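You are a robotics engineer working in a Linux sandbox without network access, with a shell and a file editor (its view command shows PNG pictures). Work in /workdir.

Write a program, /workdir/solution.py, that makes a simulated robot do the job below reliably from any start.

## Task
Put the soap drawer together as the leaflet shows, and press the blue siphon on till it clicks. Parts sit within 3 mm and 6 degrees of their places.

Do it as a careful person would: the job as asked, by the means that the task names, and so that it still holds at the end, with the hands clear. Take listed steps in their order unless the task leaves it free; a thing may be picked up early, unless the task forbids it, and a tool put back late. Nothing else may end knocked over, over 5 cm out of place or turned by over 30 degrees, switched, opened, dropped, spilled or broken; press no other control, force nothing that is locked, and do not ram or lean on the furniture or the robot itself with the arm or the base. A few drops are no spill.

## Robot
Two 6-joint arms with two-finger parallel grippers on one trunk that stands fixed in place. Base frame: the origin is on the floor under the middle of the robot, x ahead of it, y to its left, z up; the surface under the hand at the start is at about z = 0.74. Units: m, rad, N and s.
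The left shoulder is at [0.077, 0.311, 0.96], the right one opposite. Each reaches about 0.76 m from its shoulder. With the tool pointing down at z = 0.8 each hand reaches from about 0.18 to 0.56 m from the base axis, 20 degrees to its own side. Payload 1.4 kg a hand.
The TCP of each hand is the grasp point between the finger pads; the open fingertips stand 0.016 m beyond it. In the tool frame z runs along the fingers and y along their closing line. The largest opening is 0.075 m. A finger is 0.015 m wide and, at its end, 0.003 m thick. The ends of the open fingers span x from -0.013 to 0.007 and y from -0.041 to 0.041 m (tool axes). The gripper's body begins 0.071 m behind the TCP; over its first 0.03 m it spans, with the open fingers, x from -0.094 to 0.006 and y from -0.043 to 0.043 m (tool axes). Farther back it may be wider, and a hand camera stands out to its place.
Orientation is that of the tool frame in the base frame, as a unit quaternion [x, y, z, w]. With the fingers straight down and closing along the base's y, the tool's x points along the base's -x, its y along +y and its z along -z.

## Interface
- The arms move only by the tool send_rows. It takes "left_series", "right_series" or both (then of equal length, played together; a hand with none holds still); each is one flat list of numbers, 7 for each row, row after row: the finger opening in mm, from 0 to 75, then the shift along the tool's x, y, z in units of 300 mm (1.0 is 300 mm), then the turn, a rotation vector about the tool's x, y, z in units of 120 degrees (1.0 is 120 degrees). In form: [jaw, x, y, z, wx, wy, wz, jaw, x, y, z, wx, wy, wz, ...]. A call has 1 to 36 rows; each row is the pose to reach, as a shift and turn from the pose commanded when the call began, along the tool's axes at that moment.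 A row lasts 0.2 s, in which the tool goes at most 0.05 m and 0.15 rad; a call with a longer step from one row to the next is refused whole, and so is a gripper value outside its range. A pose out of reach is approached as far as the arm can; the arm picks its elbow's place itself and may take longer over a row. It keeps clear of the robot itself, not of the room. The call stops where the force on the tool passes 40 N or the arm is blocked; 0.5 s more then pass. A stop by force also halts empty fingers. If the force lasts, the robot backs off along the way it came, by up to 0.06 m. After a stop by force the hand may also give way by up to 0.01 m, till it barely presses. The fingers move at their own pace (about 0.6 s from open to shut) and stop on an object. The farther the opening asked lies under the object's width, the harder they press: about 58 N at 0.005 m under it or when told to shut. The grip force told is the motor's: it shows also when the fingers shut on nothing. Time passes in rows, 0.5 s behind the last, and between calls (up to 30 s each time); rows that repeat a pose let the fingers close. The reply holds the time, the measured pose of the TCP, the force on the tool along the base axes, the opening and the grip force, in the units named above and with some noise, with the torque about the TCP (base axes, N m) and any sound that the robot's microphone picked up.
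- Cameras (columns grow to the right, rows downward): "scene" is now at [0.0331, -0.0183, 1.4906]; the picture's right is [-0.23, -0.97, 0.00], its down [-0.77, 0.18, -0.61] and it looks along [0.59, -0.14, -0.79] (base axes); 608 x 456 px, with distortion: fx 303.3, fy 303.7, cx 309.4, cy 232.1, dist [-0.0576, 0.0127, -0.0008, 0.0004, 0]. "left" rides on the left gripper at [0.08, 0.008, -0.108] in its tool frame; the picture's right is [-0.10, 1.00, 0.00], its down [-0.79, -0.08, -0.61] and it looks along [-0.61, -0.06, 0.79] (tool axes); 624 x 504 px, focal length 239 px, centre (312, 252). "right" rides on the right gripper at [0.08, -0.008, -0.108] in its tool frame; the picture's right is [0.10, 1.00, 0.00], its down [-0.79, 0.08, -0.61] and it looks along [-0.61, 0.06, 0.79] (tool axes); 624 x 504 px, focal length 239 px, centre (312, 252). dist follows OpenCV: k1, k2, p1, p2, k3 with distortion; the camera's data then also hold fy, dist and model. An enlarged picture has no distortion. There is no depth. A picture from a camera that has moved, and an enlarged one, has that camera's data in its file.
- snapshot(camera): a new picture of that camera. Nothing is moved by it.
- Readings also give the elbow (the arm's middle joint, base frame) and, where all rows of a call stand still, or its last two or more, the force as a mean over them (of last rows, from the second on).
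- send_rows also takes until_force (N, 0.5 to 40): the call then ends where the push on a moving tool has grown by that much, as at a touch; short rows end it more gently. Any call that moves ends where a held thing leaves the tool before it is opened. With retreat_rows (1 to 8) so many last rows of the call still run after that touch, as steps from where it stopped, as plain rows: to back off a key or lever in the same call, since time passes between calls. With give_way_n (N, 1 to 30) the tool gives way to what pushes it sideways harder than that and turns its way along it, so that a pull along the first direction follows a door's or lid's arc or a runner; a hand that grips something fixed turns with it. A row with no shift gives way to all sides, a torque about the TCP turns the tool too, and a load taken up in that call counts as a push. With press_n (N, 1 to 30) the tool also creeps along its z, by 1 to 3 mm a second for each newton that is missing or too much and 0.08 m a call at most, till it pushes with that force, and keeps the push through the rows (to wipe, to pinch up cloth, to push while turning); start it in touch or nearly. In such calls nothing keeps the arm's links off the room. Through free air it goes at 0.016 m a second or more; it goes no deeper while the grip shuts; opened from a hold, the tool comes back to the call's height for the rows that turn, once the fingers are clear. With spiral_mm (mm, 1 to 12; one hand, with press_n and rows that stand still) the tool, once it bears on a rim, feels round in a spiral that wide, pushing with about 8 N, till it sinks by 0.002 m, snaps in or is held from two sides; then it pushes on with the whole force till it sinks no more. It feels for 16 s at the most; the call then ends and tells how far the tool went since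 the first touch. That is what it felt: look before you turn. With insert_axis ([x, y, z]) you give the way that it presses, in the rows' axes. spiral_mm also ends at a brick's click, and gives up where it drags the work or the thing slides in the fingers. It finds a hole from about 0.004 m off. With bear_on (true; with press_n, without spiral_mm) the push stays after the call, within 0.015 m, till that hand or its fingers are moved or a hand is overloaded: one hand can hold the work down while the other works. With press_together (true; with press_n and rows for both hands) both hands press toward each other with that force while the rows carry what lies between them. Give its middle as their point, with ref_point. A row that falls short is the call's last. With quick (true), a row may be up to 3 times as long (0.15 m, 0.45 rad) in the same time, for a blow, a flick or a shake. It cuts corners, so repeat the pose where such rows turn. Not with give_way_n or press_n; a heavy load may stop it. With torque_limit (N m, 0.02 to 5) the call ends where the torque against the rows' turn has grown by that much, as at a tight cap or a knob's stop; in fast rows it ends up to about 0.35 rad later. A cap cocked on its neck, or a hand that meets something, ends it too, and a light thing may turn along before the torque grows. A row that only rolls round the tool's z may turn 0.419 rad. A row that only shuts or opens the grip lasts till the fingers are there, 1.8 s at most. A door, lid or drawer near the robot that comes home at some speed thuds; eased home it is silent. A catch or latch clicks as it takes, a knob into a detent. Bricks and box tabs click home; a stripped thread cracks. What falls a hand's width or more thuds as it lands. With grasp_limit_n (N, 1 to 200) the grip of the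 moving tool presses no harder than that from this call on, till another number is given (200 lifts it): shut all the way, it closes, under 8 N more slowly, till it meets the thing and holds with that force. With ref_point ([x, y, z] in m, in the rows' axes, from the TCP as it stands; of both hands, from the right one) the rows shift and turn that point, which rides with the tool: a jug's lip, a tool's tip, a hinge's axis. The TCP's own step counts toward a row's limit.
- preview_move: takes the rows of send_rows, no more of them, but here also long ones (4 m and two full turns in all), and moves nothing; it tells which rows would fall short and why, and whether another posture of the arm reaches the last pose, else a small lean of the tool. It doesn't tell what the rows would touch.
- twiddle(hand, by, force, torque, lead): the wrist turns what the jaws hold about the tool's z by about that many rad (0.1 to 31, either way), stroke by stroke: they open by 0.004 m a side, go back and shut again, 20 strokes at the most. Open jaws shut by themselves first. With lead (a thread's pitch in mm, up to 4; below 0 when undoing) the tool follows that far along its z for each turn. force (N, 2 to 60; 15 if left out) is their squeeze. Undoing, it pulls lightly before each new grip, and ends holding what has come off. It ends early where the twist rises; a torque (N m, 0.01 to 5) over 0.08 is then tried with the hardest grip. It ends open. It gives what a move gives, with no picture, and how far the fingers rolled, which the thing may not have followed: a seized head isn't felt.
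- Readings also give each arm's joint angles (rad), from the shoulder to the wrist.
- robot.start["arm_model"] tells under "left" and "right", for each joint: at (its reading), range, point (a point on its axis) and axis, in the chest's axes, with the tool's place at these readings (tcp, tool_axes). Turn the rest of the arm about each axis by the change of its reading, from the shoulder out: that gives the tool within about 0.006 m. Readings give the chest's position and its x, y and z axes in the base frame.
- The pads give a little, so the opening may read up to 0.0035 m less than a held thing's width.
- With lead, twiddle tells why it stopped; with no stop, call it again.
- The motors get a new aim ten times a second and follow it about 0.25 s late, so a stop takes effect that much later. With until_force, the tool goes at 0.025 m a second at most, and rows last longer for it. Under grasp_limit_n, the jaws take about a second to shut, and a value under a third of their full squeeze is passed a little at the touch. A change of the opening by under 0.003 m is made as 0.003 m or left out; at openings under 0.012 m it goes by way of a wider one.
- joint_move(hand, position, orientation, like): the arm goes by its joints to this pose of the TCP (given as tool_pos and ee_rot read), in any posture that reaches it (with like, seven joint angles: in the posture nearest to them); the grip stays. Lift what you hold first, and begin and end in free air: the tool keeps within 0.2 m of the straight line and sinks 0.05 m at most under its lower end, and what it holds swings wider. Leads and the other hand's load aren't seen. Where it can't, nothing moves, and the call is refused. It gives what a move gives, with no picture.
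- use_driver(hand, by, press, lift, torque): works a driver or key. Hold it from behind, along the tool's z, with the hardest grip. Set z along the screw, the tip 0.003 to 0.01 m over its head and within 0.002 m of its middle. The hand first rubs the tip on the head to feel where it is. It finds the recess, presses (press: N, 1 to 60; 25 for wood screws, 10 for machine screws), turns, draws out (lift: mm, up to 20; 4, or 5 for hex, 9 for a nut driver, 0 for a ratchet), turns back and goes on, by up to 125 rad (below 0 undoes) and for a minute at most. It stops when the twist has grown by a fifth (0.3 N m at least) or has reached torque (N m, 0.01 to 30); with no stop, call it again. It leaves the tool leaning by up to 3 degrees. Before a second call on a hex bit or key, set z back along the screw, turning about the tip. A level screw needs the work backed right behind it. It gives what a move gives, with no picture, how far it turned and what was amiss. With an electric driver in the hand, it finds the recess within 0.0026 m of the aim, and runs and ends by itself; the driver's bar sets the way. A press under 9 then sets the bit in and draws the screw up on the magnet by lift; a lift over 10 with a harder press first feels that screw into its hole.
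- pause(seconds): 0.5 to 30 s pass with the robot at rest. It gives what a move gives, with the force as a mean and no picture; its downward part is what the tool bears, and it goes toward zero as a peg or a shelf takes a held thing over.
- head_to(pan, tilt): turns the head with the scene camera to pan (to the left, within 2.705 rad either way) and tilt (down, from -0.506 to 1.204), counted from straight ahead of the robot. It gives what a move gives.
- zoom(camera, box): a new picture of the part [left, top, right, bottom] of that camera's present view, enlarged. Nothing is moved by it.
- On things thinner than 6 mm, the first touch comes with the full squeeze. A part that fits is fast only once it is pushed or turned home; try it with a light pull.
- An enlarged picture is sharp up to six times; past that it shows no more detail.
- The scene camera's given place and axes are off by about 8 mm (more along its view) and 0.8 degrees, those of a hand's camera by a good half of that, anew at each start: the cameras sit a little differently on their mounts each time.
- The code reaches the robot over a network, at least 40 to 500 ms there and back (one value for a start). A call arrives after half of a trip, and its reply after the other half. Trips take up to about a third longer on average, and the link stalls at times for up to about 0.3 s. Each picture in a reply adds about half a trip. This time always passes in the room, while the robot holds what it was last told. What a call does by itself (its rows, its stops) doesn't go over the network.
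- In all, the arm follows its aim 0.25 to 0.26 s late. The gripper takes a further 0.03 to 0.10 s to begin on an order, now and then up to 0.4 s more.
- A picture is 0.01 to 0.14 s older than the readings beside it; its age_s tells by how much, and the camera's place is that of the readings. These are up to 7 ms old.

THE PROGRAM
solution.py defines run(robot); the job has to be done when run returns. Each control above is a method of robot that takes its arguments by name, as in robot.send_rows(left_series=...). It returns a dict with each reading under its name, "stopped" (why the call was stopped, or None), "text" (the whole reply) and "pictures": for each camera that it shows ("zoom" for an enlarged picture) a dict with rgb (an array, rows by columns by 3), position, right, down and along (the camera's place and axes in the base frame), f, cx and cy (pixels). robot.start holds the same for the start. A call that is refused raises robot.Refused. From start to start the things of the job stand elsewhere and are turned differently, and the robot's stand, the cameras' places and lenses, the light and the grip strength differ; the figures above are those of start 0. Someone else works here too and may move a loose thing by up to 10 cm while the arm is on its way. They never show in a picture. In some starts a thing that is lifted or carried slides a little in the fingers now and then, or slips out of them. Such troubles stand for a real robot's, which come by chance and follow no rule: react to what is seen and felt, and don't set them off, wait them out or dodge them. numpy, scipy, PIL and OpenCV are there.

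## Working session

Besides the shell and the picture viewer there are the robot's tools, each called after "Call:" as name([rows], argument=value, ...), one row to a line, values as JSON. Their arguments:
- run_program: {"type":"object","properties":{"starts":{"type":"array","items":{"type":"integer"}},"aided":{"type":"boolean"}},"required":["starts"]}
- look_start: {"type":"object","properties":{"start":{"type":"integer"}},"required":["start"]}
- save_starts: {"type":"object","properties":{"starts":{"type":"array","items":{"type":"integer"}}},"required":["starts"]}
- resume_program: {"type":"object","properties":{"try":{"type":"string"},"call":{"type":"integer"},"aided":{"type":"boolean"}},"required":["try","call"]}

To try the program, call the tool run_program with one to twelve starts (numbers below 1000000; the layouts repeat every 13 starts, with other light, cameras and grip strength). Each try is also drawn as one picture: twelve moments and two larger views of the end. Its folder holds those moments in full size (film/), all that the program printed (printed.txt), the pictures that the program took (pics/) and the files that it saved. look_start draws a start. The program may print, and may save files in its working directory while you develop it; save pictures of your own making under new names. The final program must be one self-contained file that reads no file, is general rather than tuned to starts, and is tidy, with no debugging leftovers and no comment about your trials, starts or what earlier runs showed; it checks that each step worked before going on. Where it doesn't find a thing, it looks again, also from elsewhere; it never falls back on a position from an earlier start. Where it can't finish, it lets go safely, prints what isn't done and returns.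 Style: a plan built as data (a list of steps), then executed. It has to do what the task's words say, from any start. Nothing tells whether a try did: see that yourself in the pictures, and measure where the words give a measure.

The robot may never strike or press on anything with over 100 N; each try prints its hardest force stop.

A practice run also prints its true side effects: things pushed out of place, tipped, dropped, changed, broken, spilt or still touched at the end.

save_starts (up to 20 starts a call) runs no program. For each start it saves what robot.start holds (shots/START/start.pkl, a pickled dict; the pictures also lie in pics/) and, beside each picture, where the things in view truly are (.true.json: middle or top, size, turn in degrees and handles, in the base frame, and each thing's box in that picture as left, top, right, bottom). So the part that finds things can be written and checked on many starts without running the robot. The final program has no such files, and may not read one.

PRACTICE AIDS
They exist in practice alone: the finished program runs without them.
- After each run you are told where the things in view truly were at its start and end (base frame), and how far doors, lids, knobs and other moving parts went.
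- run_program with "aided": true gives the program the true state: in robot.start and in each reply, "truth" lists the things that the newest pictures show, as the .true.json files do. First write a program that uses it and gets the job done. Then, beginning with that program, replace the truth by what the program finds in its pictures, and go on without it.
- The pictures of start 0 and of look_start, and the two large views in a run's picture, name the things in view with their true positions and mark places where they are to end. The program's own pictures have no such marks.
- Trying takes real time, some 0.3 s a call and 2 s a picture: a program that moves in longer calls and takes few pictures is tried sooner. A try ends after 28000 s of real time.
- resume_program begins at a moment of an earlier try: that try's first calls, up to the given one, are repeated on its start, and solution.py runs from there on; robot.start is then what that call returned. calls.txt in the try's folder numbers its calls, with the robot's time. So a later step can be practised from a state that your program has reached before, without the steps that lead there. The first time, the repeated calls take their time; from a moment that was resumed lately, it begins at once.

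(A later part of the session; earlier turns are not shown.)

```bash
cd /workdir/dev; ls; wc -l p*.py hook.py; cat build.sh sm.sh hook.py
```

```text
armerr.pkl
base0.py
build.sh
e1.py
e2.py
e3.py
e4.py
e5.py
e6.py
e7.py
ed.py
hook.py
kin0.py
p1_geometry.py
p2_models.py
p3_vision.py
p4_things.py
p5_arm.py
p6_bench.py
p7_plan.py
p8_job.py
rv.py
sm.sh
t1.py
t10.py
t11.py
t12.py
t13.py
t14.py
t15.py
t16.py
t17.py
t2.py
t3.py
t4.py
t5.py
t6.py
t7.py
t8.py
t9.py
tools.py
trayviews.pkl
  173 p1_geometry.py
   77 p2_models.py
  194 p3_vision.py
  278 p4_things.py
  221 p5_arm.py
  349 p6_bench.py
  224 p7_plan.py
  247 p8_job.py
   77 hook.py
 1840 total
#!/bin/bash
cd /workdir/dev; cat p1_*.py p2_*.py p3_*.py p4_*.py p5_*.py p6_*.py p7_*.py p8_*.py > ../solution.py
[ "$1" = final ] || cat hook.py >> ../solution.py
python -m py_compile ../solution.py && wc -l ../solution.py
#!/bin/bash
# compact summary of logs
for d in /workdir/runs/$1*; do echo "== $(basename $d)"; grep -E '^(close_on|drag|thread|set_down|DONE|RECOVER|calls)|!!|Error|Trouble:' $d/log.txt | sed -E 's/ (from|to) \[[^]]*\]//g; s/close_on c[0-9]+ //; s/^(thread|set_down) c([0-9]+) t[0-9]+ /\1@\2/; s/ lean /:/; s/stopped in row [0-9]+ //; s/ +/ /g' | cut -c1-110 | tr '\n' ';'; echo; done


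# ======== dev logging (not part of the final program)
import time as _time, pickle as _pickle, traceback as _tb, sys as _sys
np.set_printoptions(precision=1, suppress=True, linewidth=220)
_LOG = open("log.txt", "w")
_S = dict(n=0, calls=0, t0=_time.time(), job=None, rec=[], truth={})
def _log(*a):
    print(*a, file=_LOG, flush=True)
def _g(v):
    return "[" + " ".join(f"{x:.1f}" for x in np.r_[v[:3] / MM, v[3:] / DEG]) + "]"
def _overlay(view, sel, bodies):
    im = np.clip((view.rgb / 255.) ** .8 * 255, 0, 255).astype(np.uint8).copy()
    for b in sel:
        if not view.inside(view.pixels(place(b.T, b.shape.dots))).any(): continue
        p = Probe(view, b, bodies, 5, count=500)
        for u, a in zip(p.pixels, p.agreement()):
            cv2.circle(im, tuple(int(round(x)) for x in u * 8), 6, (0, 255, 0) if a > .4 else (255, 0, 0), -1, cv2.LINE_AA, 3)
    return im
def _save(bench, views, tag):
    _S["n"] += 1
    st = {f.name: (f.parent.name if f.parent else None, f.local) for f in list(bench.things.values()) + [a.tool for a in bench.arms] + [a.camera for a in bench.arms]}
    _S["rec"].append(dict(n=_S["n"], tag=tag, state=st, opening=[a.opening for a in bench.arms], read=[a.reading for a in bench.arms], truth=dict(_S["truth"]),
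                          views=[dict(cam=v.camera.name, f=v.f, centre=v.centre, jpg=cv2.imencode(".jpg", v.rgb[..., ::-1], [1, 95])[1]) for v in views]))
    return _S["n"]
class _Robot:
    def __init__(s, r): s.r = r; s.start = r.start; s.Refused = r.Refused
    def __getattr__(s, k):
        def call(**kw):
            rep = getattr(s.r, k)(**kw); _S["calls"] += 1
            if rep.get("truth"): _S["truth"].update(rep["truth"] if isinstance(rep["truth"], dict) else {})
            if k not in ("zoom", "snapshot"):
                txt = [l for l in rep["text"].splitlines() if not l.startswith(("left", "right", "chest", "head", "time_s"))]
                if rep["stopped"] or any(w in rep["text"].lower() for w in ("click", "sound", "thud", "heard")): _log("   !!", _S["calls"], f"t{rep['time_s']:.0f}", " | ".join(txt)[:300].replace("; the commanded pose is now the measured one", ""))
            return rep
        return call
def _wrap(cls, name, before=None, after=None):
    f = getattr(cls, name)
    def w(self, *a, **k):
        b = before(self, *a, **k) if before else None
        r = f(self, *a, **k)
        if after: after(self, r, b, *a, **k)
        return r
    setattr(cls, name, w)
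def _hopdesc(h):
    h = h
    l = lambda T: int(np.arccos(min(1, -T[2, 2])) / DEG)
    return f"{h.thing.name}/{h.arm.side} lean {l(h.thing.T @ h.grip.take)}>{l(h.goal @ h.grip.hold)} w{h.grip.width:.0f}{'' if np.allclose(h.grip.take, h.grip.hold) else ' SWIVEL'}{' SLANT' if h.thing.slanted else ''}{' ' + h.step.base if h.step else ''} from {(h.thing.T[:3, 3] / MM).round()} to {(h.goal[:3, 3] / MM).round()}"
def _after_look(self, r, b, arm, *a, **k):
    n = _save(self, self.views, "look")
    s = f"  look#{n} c{_S['calls']} {arm.side[0]} tool{_g(gap(b[0], arm.tool.T))} " + " ".join(f"{t.name[:2]}{a:.2f}/{c}" for t, (a, c) in self.marks.items() if c > 10 and (c > 99 or a < .5 or t.parent is arm.tool or len(self.marks) < 3))
    for t in self.riders(arm.tool):
        s += f" slid{_g(gap(b[1][t], t.local))}"
        for st in PLAN:
            if st.part == t.name and norm(t.middle - place(self.tray.T, st.seat[:3, 3])) < .15:
                seat = min(st.seat @ t.alike, key=lambda T: norm(gap(T, inv(self.tray.T) @ t.T)[3:]))
                s += f" seat{_g(gap(seat, inv(self.tray.T) @ t.T))}"
    _log(s + (" LOST " + ",".join(t.name for t in r) if r else ""))
_wrap(Bench, "look", lambda self, arm, *a, **k: (arm.tool.T.copy(), {t: t.local for t in self.things.values()}), _after_look)
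_wrap(Bench, "take_in_table", None, lambda self, r, b: _log(f"  table#{_save(self, r, 'table')} c{_S['calls']} known", [t.name[:2] for t in self.known]))
_wrap(Bench, "search", None, lambda self, r, b, t, *a, **k: _log("  search", t.name, r and ((t.middle / MM).round(), t.parent and t.parent.name, t.slanted and int(np.arccos(t.T[2, 2]) / DEG)), k.get("slanted") and _save(self, a[0], "drop") or ""))
_wrap(Arm, "send", None, lambda self, r, b, cmds, jaws, *a, **k: _log(f"   send c{_S['calls']} {self.side[0]} n{len(cmds)} jaw{self.opening:.1f} read-cmd{_g(gap(cmds[-1], self.reading))} F{np.array(self.reply[self.side + '_contact_force'])}") if (k.get("touching") or r) else None)
_wrap(Arm, "find_own_fingers", lambda self: self.camera.local, lambda self, r, b: _log("fingers", self.side, r, _g(gap(b, self.camera.local))))
for _n in ("close_on", "set_down", "drag", "thread", "push_home"):
    _wrap(Job, _n, (lambda n: lambda self, h, *a, **k: _log(f"{n} c{_S['calls']} t{h.arm.reply['time_s']:.0f}", _hopdesc(h) if n in ("close_on", "drag") else ""))(_n))
_wrap(Job, "__init__", None, lambda self, r, b, *a: _S.update(job=self))
_wrap(Job, "carry_out", lambda self, st: _log("STEP", st.part), lambda self, r, b, st: _log("DONE", st.part, np.array(self.misfit(st)) / [MM, DEG]))
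_wrap(Bench, "anchor", None, lambda self, r, b: _log("  anchor", self.tray.T[:2, 3] / MM, [a.errors / np.r_[[DEG] * 6, [MM] * 3] for a in self.arms]))
_wrap(Job, "recover", lambda self: _log("RECOVER", _sys.exc_info()[1]))
_run = run
def run(robot):
    try:
        _run(_Robot(robot))
    except Exception as e:
        _log(_tb.format_exc()); print("EXC", repr(e)[:150])
    _log("calls", _S["calls"], "real", round(_time.time() - _S["t0"]), "cpu", round(_time.process_time()))
    _pickle.dump(_S["rec"], open("rec.pkl", "wb"))
```

```bash
cd /workdir/dev; cat p8*.py
```

```text
# ---------------------------------------------------------------- doing the job

PLAN = [Step("gauge", "tray", shift(0.05, 0.02925, 0.0035), gates=(0.0515,), most_lean=50, click=False),
        Step("divider", "tray", shift(0, -0.02925, 0.0035), gates=(0.0515,), most_lean=50, click=False),
        Step("siphon", "tray", shift(-0.04, -0.02925, 0.007), gates=(0.029,), most_lean=22, click=True),
        Step("cover", "tray", shift(-0.061, -0.02925, 0.046), gates=(0.029, 0.009), most_lean=45, click=False),
        Step("front", "tray", shift(-0.1354, 0, 0), gates=(0.05,), most_lean=45, click=False)]
MOST_HOPS = 14


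class Job:
    """Carries out the steps, one pick and place at a time, each planned from what the cameras have just shown."""

    def __init__(self, robot):
        self.bench = Bench(robot)
        self.tray, self.tray_placed, self.clicked = self.bench.tray, False, False
        for arm in self.bench.arms:
            arm.find_own_fingers()

    def misfit(self, step):
        """How far a part is from its seat, as a distance and an angle."""
        thing = self.bench.things[step.part]
        seats = self.tray.T @ step.seat @ thing.alike
        angle = min(norm(gap(thing.T, seat)[3:]) for seat in seats) if len(seats) < 3 else np.arccos(min(1, thing.T[2, 2]))
        return norm(thing.middle - place(seats[0], thing.shape.middle)), angle

    def is_done(self, step):
        thing = self.bench.things[step.part]
        if not thing.known or thing.parent is not self.tray or (step.click and not self.clicked):
            return False
        distance, angle = self.misfit(step)
        return distance < 0.003 and angle < 6 * DEG

    def carry_out(self, step):
        self.bench.mishaps = 0
        for _ in range(MOST_HOPS):
            try:
                self.bench.survey([self.tray, self.bench.things[step.part]])
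                if self.is_done(step):
                    return
                self.advance(step)
            except Trouble as trouble:
                print(f"{step.part}: {trouble}")
                self.recover()
        raise Trouble(f"the {step.part} would not go in")

    def advance(self, step):
        """Does the next pick and place toward a step's end."""
        bench, thing, index = self.bench, self.bench.things[step.part], [s.part for s in PLAN].index(step.part)
        cost, hops = Router(bench, thing, step).route([-1])
        held = [other for other in bench.known if bench.holder(other)]
        if held and (held != [thing] or not hops):
            hops = Router(bench, held[0]).route(slice(1, None))[1]
        elif not held and (cost > 12 or not self.tray_placed):
            drag = plan_tray(bench, PLAN[index:], PLAN[:index], not hops)
            self.tray_placed = drag is None
            if drag and not drag[2]:
                return self.drag(*drag[:2])
            if drag:
                blocker = drag[2][0]
                hops = plan_clearing(bench, blocker, drag[1], next(s for s in PLAN if s.part == blocker.name)) or hops
        if not hops:
            raise Trouble(f"no way to bring the {thing.name} to its seat")
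        self.hop(hops[0])

    def recover(self):
        """Raises the hands after a mishap, and opens them unless they hold a part."""
        self.bench.mishaps += 1
        for arm in self.bench.arms:
            for thing in self.bench.riders(arm.tool):
                if arm.opening < 1:
                    thing.dropped_at = thing.middle
                    self.bench.forget([thing])
            if arm.tool.T[2, 3] < TABLE + 0.14:
                if not self.bench.riders(arm.tool):
                    arm.grip(max(arm.jaw, arm.opening + 10))
                arm.rise(RISE)

    def finish(self):
        """Sets down whatever is still held and takes the hands away."""
        for arm in self.bench.arms:
            try:
                for thing in self.bench.riders(arm.tool):
                    for hop in Router(self.bench, thing).route(slice(1, None))[1][:1]:
                        self.hop(hop)
                self.bench.travel(arm, arm.home)
            except Trouble as trouble:
                print(f"clearing up: {trouble}")
            for thing in self.bench.riders(arm.tool):
                arm.move(lifted(arm.tool.T, TABLE - thing.corners[:, 2].min()), until_force=15)
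                arm.grip(75)
                arm.rise(RISE)

    # ------------------------------------------------------------ the hands' work

    def hop(self, hop):
        arm, thing = hop[:2]
        watcher = self.post_watcher(hop)
        on_peg = hop.step and hop.step.click and thing.parent is self.tray
        if not self.bench.holder(thing):
            height = 0.065 if thing.slanted or thing.parent is self.tray else 0.03
            self.close_on(hop)
            self.note_held(hop)
            if not on_peg:
                arm.rise(height)
                self.check(arm, [thing])
        if not hop.step:
            return self.set_down(hop, watcher)
        base = self.bench.things[hop.step.base]
        seat = min(hop.step.seat @ thing.alike, key=lambda T: norm(gap(base.T @ T, hop.goal)[3:]))
        if not on_peg:
            self.thread(hop, base, seat, watcher)
        self.push_home(hop, base, seat, watcher)

    def post_watcher(self, hop):
        """Aims the idle hand's camera at the place where a hop ends."""
        watcher = self.bench.other(hop.arm)
        tools = np.array([hop.thing.T @ hop.grip.take, hop.goal @ hop.grip.hold])
        ends = hop.arm.solve(np.vstack([tools, lifted(tools, RISE)]))
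        postures = np.vstack([ends, np.linspace(*ends[2:], 5)[1:-1]])
        self.bench.gaze(watcher, place(hop.goal, hop.thing.shape.middle), postures)
        self.bench.look(watcher, self.tray.corners)
        return watcher

    def steer(self, arm, aim, needed, watcher=None, tolerance=0.003, tries=3):
        """Brings a hand down till the pictures show it at the pose that aim() gives."""
        for _ in range(tries):
            if arm.settle(aim()):
                raise Trouble(f"the {arm.side} hand met something")
            self.check(arm, needed, watcher)
            miss = gap(arm.tool.T, aim())
            if norm(miss[:3] * [1, 1, 0.4]) + 0.025 * norm(miss[3:]) < tolerance:
                return

    def check(self, arm, needed, watcher=None, threaded=False):
        """Looks at what is near the hand, and makes sure that the needed things are there."""
        near = np.vstack([place(thing.T, thing.shape.dots) for thing in needed])
        far = norm(near - arm.tool.T[:3, 3], axis=1)
        for thing in self.bench.look(arm, near[far < far.min() + 0.09], watcher, threaded):
            if thing in needed and not threaded:
                if thing.slanted:
                    thing.dropped_at = thing.middle
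                    self.bench.forget([thing])
                raise Trouble(f"the {thing.name} is not where it was")

    def close_on(self, hop):
        """Comes down on a thing and shuts the fingers on it."""
        arm, thing, grip = hop[:3]
        self.bench.travel(arm, lifted(thing.T @ grip.take, RISE), grip.opening)
        self.check(arm, [thing])
        self.steer(arm, lambda: lifted(thing.T @ grip.take, 0.03), [thing])
        self.steer(arm, lambda: thing.T @ grip.take, [thing], tolerance=0.002)
        if np.ptp(thing.corners[:, 2]) < 0.006:
            arm.move(lifted(thing.T @ grip.take, -0.004), touching=True, pace=0.003)
        arm.grip(0)
        if not max(1, grip.width - 3.7) < arm.opening < grip.width + 1.7:
            raise Trouble(f"the fingers shut to {arm.opening:.1f} mm on the {thing.name}")

    def note_held(self, hop):
        """Puts a thing in the hand on the map, centred and squared up between the fingers."""
        arm, thing, grip = hop[:3]
        off = gap(grip.hold, inv(thing.T) @ arm.tool.T) * np.allclose(grip.take, grip.hold)
        across = grip.hold[:3, 1]
        hold = nudged(grip.hold, np.r_[off[:3] - across * (off[:3] @ across), across * (off[3:] @ across)])
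        thing.parent, thing.local, thing.slanted = arm.tool, inv(hold), False

    def let_go(self, hop, base=None, local=None):
        arm, thing, grip = hop[:3]
        arm.grip(min(grip.opening, grip.width + 14))
        thing.parent, thing.local = base, local if base else thing.settled()
        arm.rise(RISE)

    def set_down(self, hop, watcher):
        arm, thing = hop[:2]
        self.bench.travel(arm, lifted(hop.goal, 0.03) @ inv(thing.local))
        self.check(arm, [thing], watcher)
        self.steer(arm, lambda: lifted(hop.goal, 0.006) @ inv(thing.local), [thing], watcher)
        arm.move(lifted(hop.goal, -0.002) @ inv(thing.local), touching=True, pace=0.004)
        self.let_go(hop)

    def drag(self, hop, way):
        """Slides the tray along the table by one of its walls."""
        self.post_watcher(hop)
        self.close_on(hop)
        hold = inv(self.tray.T) @ hop.arm.tool.T
        try:
            hop.arm.move(*(lifted(way, 0.002) @ hold), hop.goal @ hold, touching=True)
        finally:
            self.tray.local = hop.arm.tool.T @ inv(hold)
            self.let_go(hop)
        self.tray_placed = True

    def thread(self, hop, base, seat, watcher):
        """Lines a held part up over its seat and lowers it through each gate in turn."""
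        arm, thing = hop[:2]
        needed = [thing, base]

        def aim(height):
            return lifted(base.T @ seat, height) @ inv(thing.local)

        thing.berths.append((base, seat))
        self.bench.travel(arm, aim(hop.step.gates[0] + 0.022))
        self.check(arm, needed, watcher)
        for gate in hop.step.gates:
            for _ in range(5):
                self.steer(arm, lambda: aim(gate + 0.004), needed, watcher, 0.0013)
                arm.move(aim(gate - 0.009), touching=True, pace=0.004)
                self.check(arm, needed, watcher, threaded=True)
                if gap(aim(gate), arm.tool.T)[2] < -0.005:
                    break
            else:
                raise Trouble(f"the {thing.name} does not thread in")

    def push_home(self, hop, base, seat, watcher):
        """Pushes a threaded part down, lightly or till it clicks, lets go and sees how it sits.

        The joints are soft: the farther below the seat the hand is sent, the harder it pushes.
        """
        arm, thing = hop[:2]
        home = base.T @ seat @ inv(thing.local)
        arm.heard_click = False
        arm.move(lifted(home, min(0.006, gap(home, arm.tool.T)[2])), lifted(home, -0.004), touching=True, pace=0.006)
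        if hop.step.click:
            for depth in np.arange(0.008, 0.05, 0.004):
                if arm.heard_click or arm.move(lifted(home, -depth), touching=True, pace=0.002):
                    break
            self.clicked |= arm.heard_click
            arm.move(home, touching=True)
        self.check(arm, [thing, base], watcher, threaded=True)
        self.let_go(hop, base, lifted(seat, max(0, gap(base.T @ seat, thing.T)[2] - 0.002)))
        self.check(arm, [thing, base], watcher, threaded=True)
        self.bench.refit(self.bench.views, {thing: spread([0.0005, 0.0005, 0.002], 1)}, things=[thing])


def run(robot):
    job = Job(robot)
    try:
        for step in PLAN:
            job.carry_out(step)
    except Trouble as trouble:
        print(trouble)
    job.finish()
    for step in PLAN:
        if not job.is_done(step):
            print(f"not done: the {step.part} is not in its place")
```

```bash
cd /workdir/dev; cat p1*.py p2*.py p3*.py
```

```text
"""Puts the soap drawer together: gauge, divider, siphon, cover, front.

Every part is a small solid model that is fitted to the edges in the camera
pictures. The fits steer the hands, since the arms' own readings are only
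good to a centimetre. A search over grips and resting places finds a way for
each part to its seat, moving the tray first where a seat is out of reach.
"""
import functools
import itertools
import re
from collections import namedtuple

import cv2
import numpy as np
from scipy.spatial import ConvexHull
from scipy.spatial.transform import Rotation

MM = 0.001
DEG = np.pi / 180
FORWARD, LEFT, UP = np.eye(3)
inv = np.linalg.inv
norm = np.linalg.norm


class Trouble(Exception):
    """A step did not go as planned."""


# ---------------------------------------------------------------- poses

def turn(vector):
    return Rotation.from_rotvec(vector).as_matrix()


def turn_of(matrix):
    return Rotation.from_matrix(matrix).as_rotvec()


def pose(rotation=np.eye(3), position=(0, 0, 0)):
    T = np.eye(4)
    T[:3, :3], T[:3, 3] = rotation, position
    return T


def shift(x=0.0, y=0.0, z=0.0):
    return pose(position=(x, y, z))


def spin(x=0.0, y=0.0, z=0.0):
    return pose(turn([x, y, z]))


def lifted(T, height):
    return shift(z=height) @ T


def nudged(T, delta):
    """T shifted by delta[:3] and turned about its own origin by delta[3:], in the outer axes."""
    return pose(turn(delta[3:]) @ T[:3, :3], T[:3, 3] + delta[:3])


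def gap(T, goal):
    """The nudge that takes T to goal."""
    return np.r_[goal[:3, 3] - T[:3, 3], turn_of(goal[:3, :3] @ T[:3, :3].T)]


def place(T, points):
    """Points taken into the outer axes by one pose or by each of many."""
    moved = np.asarray(points) @ np.swapaxes(T[..., :3, :3], -1, -2)
    return moved + (T[..., None, :3, 3] if np.ndim(points) > 1 else T[..., :3, 3])


def unit(v):
    return v / (norm(v, axis=-1, keepdims=True) + 1e-12)


def dot(a, b):
    return (a * b).sum(-1)


# ---------------------------------------------------------------- solid models

class Shape:
    """A union of coloured convex solids, each given by its corner points in mm."""

    def __init__(self, solids, crease=35 * DEG):
        planes, colours, edges, corners, self.first = [], [], [], [], []
        for points, colour in solids:
            points = np.asarray(points, float) * MM
            hull = ConvexHull(points)
            faces, face_of = np.unique(hull.equations.round(7), axis=0, return_inverse=True)
            face_of = face_of.ravel()
            self.first.append(sum(map(len, planes)))
            planes.append(faces)
            colours.append(colour)
            corners.append(points[hull.vertices])
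            for i, k in np.ndindex(*hull.neighbors.shape):
                j = hull.neighbors[i, k]
                if i < j and face_of[i] != face_of[j]:
                    a, b = points[np.delete(hull.simplices[i], k)]
                    edges.append([a, b, hull.equations[i, :3], hull.equations[j, :3]])
        self.planes = np.vstack(planes).astype(np.float32)
        self.solid_of = np.repeat(np.arange(len(planes)), [len(p) for p in planes])
        self.colours = np.array(colours, float)
        self.edges = np.array(edges)
        self.sharp = dot(self.edges[:, 2], self.edges[:, 3]) < np.cos(crease)
        self.corners = np.vstack(corners)
        self.low, self.high = self.corners.min(0), self.corners.max(0)
        self.middle = (self.low + self.high) / 2
        self.radius = norm(self.corners - self.middle, axis=1).max()

    def cast(self, origin, rays):
        """Distance, face normal and colour where unit rays from origin first meet the shape."""
        depth = np.full(len(rays), np.inf)
        normal, colour = np.zeros((2, len(rays), 3))
        near = np.flatnonzero(norm(np.cross(rays, self.middle - origin), axis=1) < self.radius)
        if len(near):
            slope = self.planes[:, :3] @ rays[near].T.astype(np.float32) + np.float32(1e-12)
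            t = -(self.planes @ np.r_[origin, 1].astype(np.float32))[:, None] / slope
            entering = np.where(slope < 0, t, -np.inf)
            enter = np.maximum.reduceat(entering, self.first)
            leave = np.minimum.reduceat(np.where(slope > 0, t, np.inf), self.first)
            enter = np.where((enter < leave) & (enter > 0), enter, np.inf)
            solid = enter.argmin(0)
            face = np.where(self.solid_of[:, None] == solid, entering, -np.inf).argmax(0)
            depth[near], normal[near], colour[near] = enter.min(0), self.planes[face, :3], self.colours[solid]
        return depth, normal, colour

    def distance(self, points):
        """How far points lie outside the shape (a lower bound; below zero inside)."""
        outside = self.planes[:, :3] @ points.T + self.planes[:, 3:]
        return np.maximum.reduceat(outside, self.first).min(0)

    def outline(self, eye):
        """End points of the edges that show from eye as an outline or a crease."""
        a, _, n1, n2 = self.edges.transpose(1, 0, 2)
        one, other = dot(eye - a, n1) > 0, dot(eye - a, n2) > 0
        shown = (one != other) | (one & other & self.sharp)
        return self.edges[shown, 0], self.edges[shown, 1]

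    def dots(self):
        """Points spread along all edges."""
        points = np.vstack([np.linspace(a, b, int(norm(b - a) / 0.006) + 2) for a, b in self.edges[:, :2]])
        return points[np.unique((points / 0.002).round(), axis=0, return_index=True)[1]]

    def touches(self, T, other, margin):
        """Whether this shape, at pose T in the other's axes, comes within margin of the other."""
        if norm(place(T, self.middle) - other.middle) > self.radius + other.radius + margin:
            return False
        for solid, points in ((other, place(T, self.dots)), (self, place(inv(T), other.dots))):
            points = points[((points > solid.low - margin) & (points < solid.high + margin)).all(1)]
            if len(points) and solid.distance(points).min() < margin:
                return True
        return False


def box(x, y, z):
    return np.array(list(itertools.product(x, y, z)), float)


def rounded(x, y, z, r, steps=2):
    """A box whose edges are rounded with radius r."""
    ways = unit(box(*[np.arange(steps)] * 3)[1:])
    middle, half = np.mean([x, y, z], 1), np.ptp([x, y, z], axis=1) / 2
    return np.vstack([middle + sign * (half - r + r * ways) for sign in box(*[(-1, 1)] * 3)])


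def barrel(x, y, rings, sides=24):
    """An upright round solid from rings of (radius, height)."""
    a = np.arange(sides) * 2 * np.pi / sides
    return np.vstack([np.c_[x + r * np.cos(a), y + r * np.sin(a), np.full(sides, z)] for r, z in rings])


# ---------------------------------------------------------------- the parts (mm)

WOOD, WHITE, SHADED, BLUE = (150, 105, 72), (205, 202, 195), (135, 133, 128), (60, 125, 195)
GREEN, GREY, DARK, PALE, BLACK = (90, 170, 120), (125, 125, 133), (85, 82, 92), (205, 155, 112), (50, 48, 46)

GAUGE_X, DIVIDER_X, PEG_X, BAY_Y = 50, 0, -40, 29.25


def tray_shape():
    """x runs from the T-rail to the back; the gauge's bay is at +y, the siphon's at -y."""
    solids = [rounded((-120, 120), (y - 1.55, y + 1.55), (0, 55), 0.8) for y in (-58.5, 0, 58.5)]
    solids += [rounded((x - 1.55, x + 1.55), (-57, 57), (0, 55), 0.8) for x in (-118.4, 118.4)]
    for x, bay in ((GAUGE_X, 1), (DIVIDER_X, -1)):
        for y, side in itertools.product(bay * np.array([(1.5, 5.5), (53, 57)]), (-1, 1)):
            solids.append(np.vstack([box(x + side * np.array([1.8, 5]), y, (3, 48)),
                                     box(x + side * np.array([3.3, 5]), y, [54])]))
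    solids += [box((-117, -6.5), y, (42.5, 45.5)) for y in ((-4.5, -1.5), (-57, -54))]
    solids.append(barrel(PEG_X, -BAY_Y, [(5, 3), (5, 35), (4, 36)], 16))
    solids.append(box((-123.7, -120), (-18, 18), (1, 50.2)))
    solids.append(np.vstack([box((-127.7, -123.7), (-28, 28), (1, 44.5)), box((-127, -124.4), (-26, 26), [50.2])]))
    floor = box((-119, 119), (-59, 59), (0, 3))
    return Shape([(s, WHITE) for s in solids] + [(floor, SHADED)], crease=40 * DEG)


def plate_shape(colour):
    """The gauge or the divider, upright, with its tab on top."""
    return Shape([(box((-1.5, 1.5), (-27.2, 27.2), (0, 50.3)), colour),
                  (box((-1.5, 1.5), (-11.9, 11.9), (50.3, 74)), colour)])


def cover_shape():
    """A thin plate with the siphon's hole at +x and a fin to hold it by."""
    a = np.arange(17) * np.pi / 8
    ring = np.c_[np.cos(a), np.sin(a)]
    square = 27 * ring / abs(ring).max(1, keepdims=True)
    solids = [box(x, (-27, 27), (0, 2)) for x in ((-55, -6), (48, 55))]
    for k in range(16):
        solids.append([(x + 21, y, z) for x, y in [*(10 * ring[k:k + 2]), *square[k:k + 2]] for z in (0, 2)])
    solids.append(rounded((-39.2, -8.8), (-3, 3), (0.1, 23.7), 1))
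    return Shape([(s, BLUE) for s in solids], crease=60 * DEG)


def front_shape():
    """Upright, with the channel for the T-rail on its +x side."""
    solids = [rounded((-7, 7), (-72, 72), (0, 78.2), 3.3)]
    solids += [box((7, 14.8), y, (0.5, 56.5)) for y in ((-35.7, -21), (21, 35.7))]
    solids.append(box((7, 14.8), (-21, 21), (51, 56.5)))
    return Shape([(s, DARK) for s in solids], crease=60 * DEG)


def siphon_shape():
    """Upright, with its bore at the bottom."""
    return Shape([(barrel(0, 0, [(9, 0), (9, 66.5), (7.5, 68)], 32), BLUE)], crease=40 * DEG)


def block_shape():
    solids = [box((-57.8, 57.8), (-34, 34), (0, 8))]
    solids += [box((x - 4, x + 4), (-34, 34), (8, 26)) for x in (-37, -23, 23, 37)]
    return Shape([(s, PALE) for s in solids])


@functools.cache
def hand_shape(opening, tips_only=False):
    """The gripper in the tool's axes: its bare fingertips, or all of it with a margin that grows toward the wrist."""
    sections = ((16.4, -5.8, 4.8, 2.9), (10, -13, 7, 2.3), (-11.65, -28, 5.6, 7.5), (-42, -44, 5.8, 20),
                (-58, -92, 6, 24), (-72, -92, 6, 24))
    margins = np.zeros(6) if tips_only else (1.2, 1.5, 2.5, 4, 6, 6)
    solids = []
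    for side in (-1, 1):
        cuts = [box((x0 - m, x1 + m), side * (opening / 2 + np.array([0.34 - 0.1 * m, thick + m])), [z + m])
                for (z, x0, x1, thick), m in zip(sections, margins)]
        solids += [np.vstack(cuts[:3]), np.vstack(cuts[2:4])] + ([] if tips_only else [np.vstack(cuts[3:])])
    if not tips_only:
        solids += [box((-101, 11), (-52, 52), (-105, -65)), barrel(-44, 0, [(42, -105), (42, -210)], 8),
                   box((64, 110), (-28, 28), (-142, -94))]
    return Shape([(s, BLACK) for s in solids], crease=np.pi)

# ---------------------------------------------------------------- fitting models to pictures

class Frame:
    """A pose in the room, or in its parent's axes, and the shape that stands there."""

    def __init__(self, name, shape=None, local=None, parent=None):
        self.name, self.shape, self.local, self.parent = name, shape, local, parent

    @property
    def T(self):
        return self.local if self.parent is None else self.parent.T @ self.local

    def rides_on(self, other):
        return self is other or (self.parent is not None and self.parent.rides_on(other))

    def attach(self, parent):
        self.local = self.T if parent is None else inv(parent.T) @ self.T
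        self.parent = parent


class View:
    """An undistorted picture taken by a camera frame."""

    def __init__(self, picture, camera):
        self.camera, self.rgb = camera, picture["rgb"]
        self.f, self.centre = picture["f"], np.array([picture["cx"], picture["cy"]]) - 0.5
        self.size = np.array(self.rgb.shape[1::-1])
        if "dist" in picture:
            seen = np.array([[self.f, 0, self.centre[0]], [0, picture["fy"], self.centre[1]], [0, 0, 1]])
            plain = seen.copy()
            plain[1, 1] = self.f
            self.rgb = cv2.undistort(self.rgb, seen, np.array(picture["dist"], float), None, plain)
        self.smooth = cv2.GaussianBlur(self.rgb.astype(np.float32), (0, 0), 0.7)

    def pixels(self, points):
        local = place(inv(self.camera.T), points)
        return self.f * local[..., :2] / np.maximum(local[..., 2:], 0.01) + self.centre

    def rays(self, pixels):
        local = np.concatenate([(pixels - self.centre) / self.f, np.ones_like(pixels[..., :1])], -1)
        return unit(local) @ self.camera.T[:3, :3].T

    def on_level(self, pixels, height):
        """The points at this height that the pixels show."""
        eye, rays = self.camera.T[:3, 3], self.rays(np.asarray(pixels, float))
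        return eye + rays * (height - eye[2]) / np.minimum(rays[..., 2:], -0.05)

    def inside(self, pixels, margin=0):
        return ((pixels > margin) & (pixels < self.size - 1 - margin)).all(-1)

    def read(self, pixels):
        grid = pixels.reshape(len(pixels), -1, 2).astype(np.float32)
        values = cv2.remap(self.smooth, grid, None, cv2.INTER_LINEAR, borderMode=cv2.BORDER_REPLICATE)
        return values.reshape(pixels.shape[:-1] + (3,))


# Differences of hue count for more than differences of brightness, which shadows also make.
HUE_WEIGHT = 2.5 * np.eye(3) - 1.5 * np.full((3, 3), 1 / 3)


def render(view, pixels, bodies):
    """Depth, expected colour and index of the body (-1: the table) at some pixels."""
    eye, rays = view.camera.T[:3, 3], view.rays(pixels)
    depth, which = np.full(len(rays), np.inf), np.full(len(rays), -1)
    colour = np.tile(np.array(WOOD, float), (len(rays), 1))
    for index, body in enumerate(bodies):
        T = body.T
        d, normal, paint = body.shape.cast(place(inv(T), eye), rays @ T[:3, :3])
        nearer = d < depth
        light = 0.66 + 0.34 * (normal[nearer] @ T[2, :3])[:, None]
        depth[nearer], which[nearer], colour[nearer] = d[nearer], index, paint[nearer] * light
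    return depth, colour, which


class Probe:
    """The visible edges of one body in one view, and the picture's steps in colour across them."""

    def __init__(self, view, body, bodies, reach, count=320):
        self.view, self.body = view, body
        eye, T = view.camera.T[:3, 3], body.T
        a, b = (place(T, ends) for ends in body.shape.outline(place(inv(T), eye)))
        length = np.minimum(norm(view.pixels(b) - view.pixels(a), axis=1), 1500)
        total = np.r_[0, np.cumsum(length)]
        marks = np.arange(1, total[-1], max(4, total[-1] / (4 * count)))
        edge = np.searchsorted(total, marks) - 1
        points = a[edge] + (b - a)[edge] * ((marks - total[edge]) / length[edge])[:, None]
        pixels = view.pixels(points)
        along = unit(view.pixels(points + 1e-4 * unit(b - a)[edge]) - pixels)
        keep = view.inside(pixels, 4)
        points, pixels, along = points[keep], pixels[keep], along[keep]
        across = along[:, ::-1] * [-1, 1]

        far = norm(points - eye, axis=1)
        aside = np.maximum(0.5, 0.3 * MM * view.f / far)[:, None]
        (d1, c1, w1), (d2, c2, w2) = (render(view, pixels + s * aside * across, bodies) for s in (-1, 1))
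        step = (c2 - c1) @ HUE_WEIGHT / (c1 + c2).mean(1, keepdims=True) * 2
        own, slack = bodies.index(body), 3 * MM if len(body.shape.first) > 1 else 15 * MM
        keep = ((w1 == own) & (abs(d1 - far) < slack)) | ((w2 == own) & (abs(d2 - far) < slack))
        keep &= (np.minimum(d1, d2) > far - slack) & (norm(step, axis=1) > 0.15)
        keep = np.flatnonzero(keep)
        keep = keep[np.linspace(0, len(keep) - 1, min(count, len(keep))).astype(int)]
        self.points, self.pixels, self.across = points[keep], pixels[keep], across[keep]
        self.noise = np.hypot(0.5, 0.2 * MM * view.f / far[keep])
        self.offsets, self.strength = np.zeros((2, len(keep), 4))
        greys = [np.ptp(c[keep], axis=1) < 0.1 * c[keep, 2] for c in (c1, c2)]
        tinted = [c[keep, 2] > c[keep, 0] for c in (c1, c2)]
        if len(keep):
            self.search(along[keep], step[keep], greys[0] & greys[1] & (tinted[0] | tinted[1]), reach)

    def search(self, along, step, either_way, reach):
        """Finds the four best steps of the expected kind on each point's line across the edge.

        either_way: points at which the glossy grey plate may look lighter or darker than what is beside it.
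        """
        ks = np.arange(-reach - 2, reach + 3)
        line = self.pixels[:, None] + ks[:, None] * self.across[:, None]
        colour = sum(self.view.read(line + t * along[:, None]) for t in (-2, 0, 2)) / 3
        level = cv2.blur(colour.mean(2), (5, 1))[:, 1:-1] + 12
        rise = (colour[:, 2:] - colour[:, :-2]) @ HUE_WEIGHT / level[..., None]
        response = dot(rise, unit(step)[:, None])
        response[either_way] = abs(response[either_way])
        before, at, after = response[:, :-2], response[:, 1:-1], response[:, 2:]
        alike = np.clip(at / (norm(rise[:, 1:-1], axis=2) + 1e-6), 0, 1)
        enough = 0.05 + 0.14 * np.minimum(norm(step, axis=1, keepdims=True), 2)
        strength = at ** 2 / (at ** 2 + enough ** 2) * np.minimum(1, 1.3 * alike)
        strength *= (at > before) & (at >= after) & (at > 0.04) & self.view.inside(line[:, 2:-2], 1)
        offsets = ks[2:-2] + 0.5 * (before - after) / np.minimum(before - 2 * at + after, -1e-6)
        best = np.argsort(-strength, 1)[:, :4]
        self.strength = np.take_along_axis(strength, best, 1)
        self.offsets = np.clip(np.take_along_axis(offsets, best, 1), -reach, reach)

    def slopes(self, frame):
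        """How many pixels each point moves across its edge for a nudge of frame."""
        sign = int(self.body.rides_on(frame)) - int(self.view.camera.rides_on(frame))
        camera = self.view.camera.T
        local = place(inv(camera), self.points)
        push = np.c_[self.across, -dot(self.across, local[:, :2]) / local[:, 2]] * self.view.f / local[:, 2:]
        push = sign * push @ camera[:3, :3].T
        return np.c_[push, np.cross(self.points - frame.T[:3, 3], push)]

    def agreement(self):
        """For each point, from 0 to 1, how well the picture bears it out."""
        close = np.exp(-0.5 * (self.offsets / (2 * self.noise[:, None])) ** 2)
        return (np.minimum(1, 1.5 * self.strength) * close).max(1, initial=0)


def spread(metres, degrees):
    """Standard deviations of a pose: shifts along, then turns about, the three axes."""
    return np.r_[np.broadcast_to(metres, 3), np.broadcast_to(degrees, 3) * DEG]


def fit(sights, bodies, free, reaches=(16, 6, 4), guesses=48):
    """Moves the free frames so that the bodies' edges lie on those in the pictures.

    sights: (view, body) pairs to compare. bodies: all that can hide them.
    free: {frame: spread, in its parent's axes}. Returns {body: (agreement, number of points)}.
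    """
    rng = np.random.default_rng(0)
    frames = list(free)
    sigma = np.concatenate([free[frame] for frame in frames])
    begin = [frame.local.copy() for frame in frames]
    for reach in reaches:
        probes = [Probe(view, body, bodies, reach) for view, body in sights]
        columns = []
        for frame in frames:
            axes = np.eye(3) if frame.parent is None else frame.parent.T[:3, :3]
            columns.append(np.vstack([p.slopes(frame) for p in probes]) @ np.kron(np.eye(2), axes))
        J = np.hstack(columns) * sigma
        offsets, strength, noise = (np.concatenate([getattr(p, key) for p in probes]).astype(np.float32)
                                    for key in ("offsets", "strength", "noise"))
        if len(J) < 10:
            break
        home = np.concatenate([gap(frame.local, T) for frame, T in zip(frames, begin)]) / sigma
        tries = np.zeros((guesses if reach > 8 else 1, len(sigma)))
        tries[1:] = rng.normal(size=tries[1:].shape)
        tries *= np.minimum(1, 0.5 * reach / ((tries @ J.T).std(1) + abs((tries @ J.T).mean(1)) + 1e-6))[:, None]
        for width in np.geomspace(0.3 * reach, 0.7, 9):
            blur = np.hypot(width, noise)
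            miss = offsets - (tries @ J.T).astype(np.float32)[..., None]
            pull = strength * np.exp(-0.5 * (miss / blur[:, None]) ** 2)
            mass = pull.sum(2)
            aim = (pull * offsets).sum(2) / (mass + 1e-9)
            weight = mass / (mass + 0.3) / (4 * blur ** 2)
            stiff = (J.T * weight[:, None]) @ J + np.eye(len(sigma))
            tries = np.linalg.solve(stiff, ((weight * aim) @ J + home)[..., None])[..., 0]
        best = tries[np.argmax(pull.max(2).sum(1) - 2 * ((tries - home) ** 2).sum(1))]
        for frame, delta in zip(frames, (best * sigma).reshape(-1, 6)):
            frame.local = nudged(frame.local, delta)
    marks = {body: [] for _, body in sights}
    for view, body in sights:
        marks[body].extend(Probe(view, body, bodies, 5).agreement())
    return {body: (np.sum(m) / (len(m) + 3), len(m)) for body, m in marks.items()}
```

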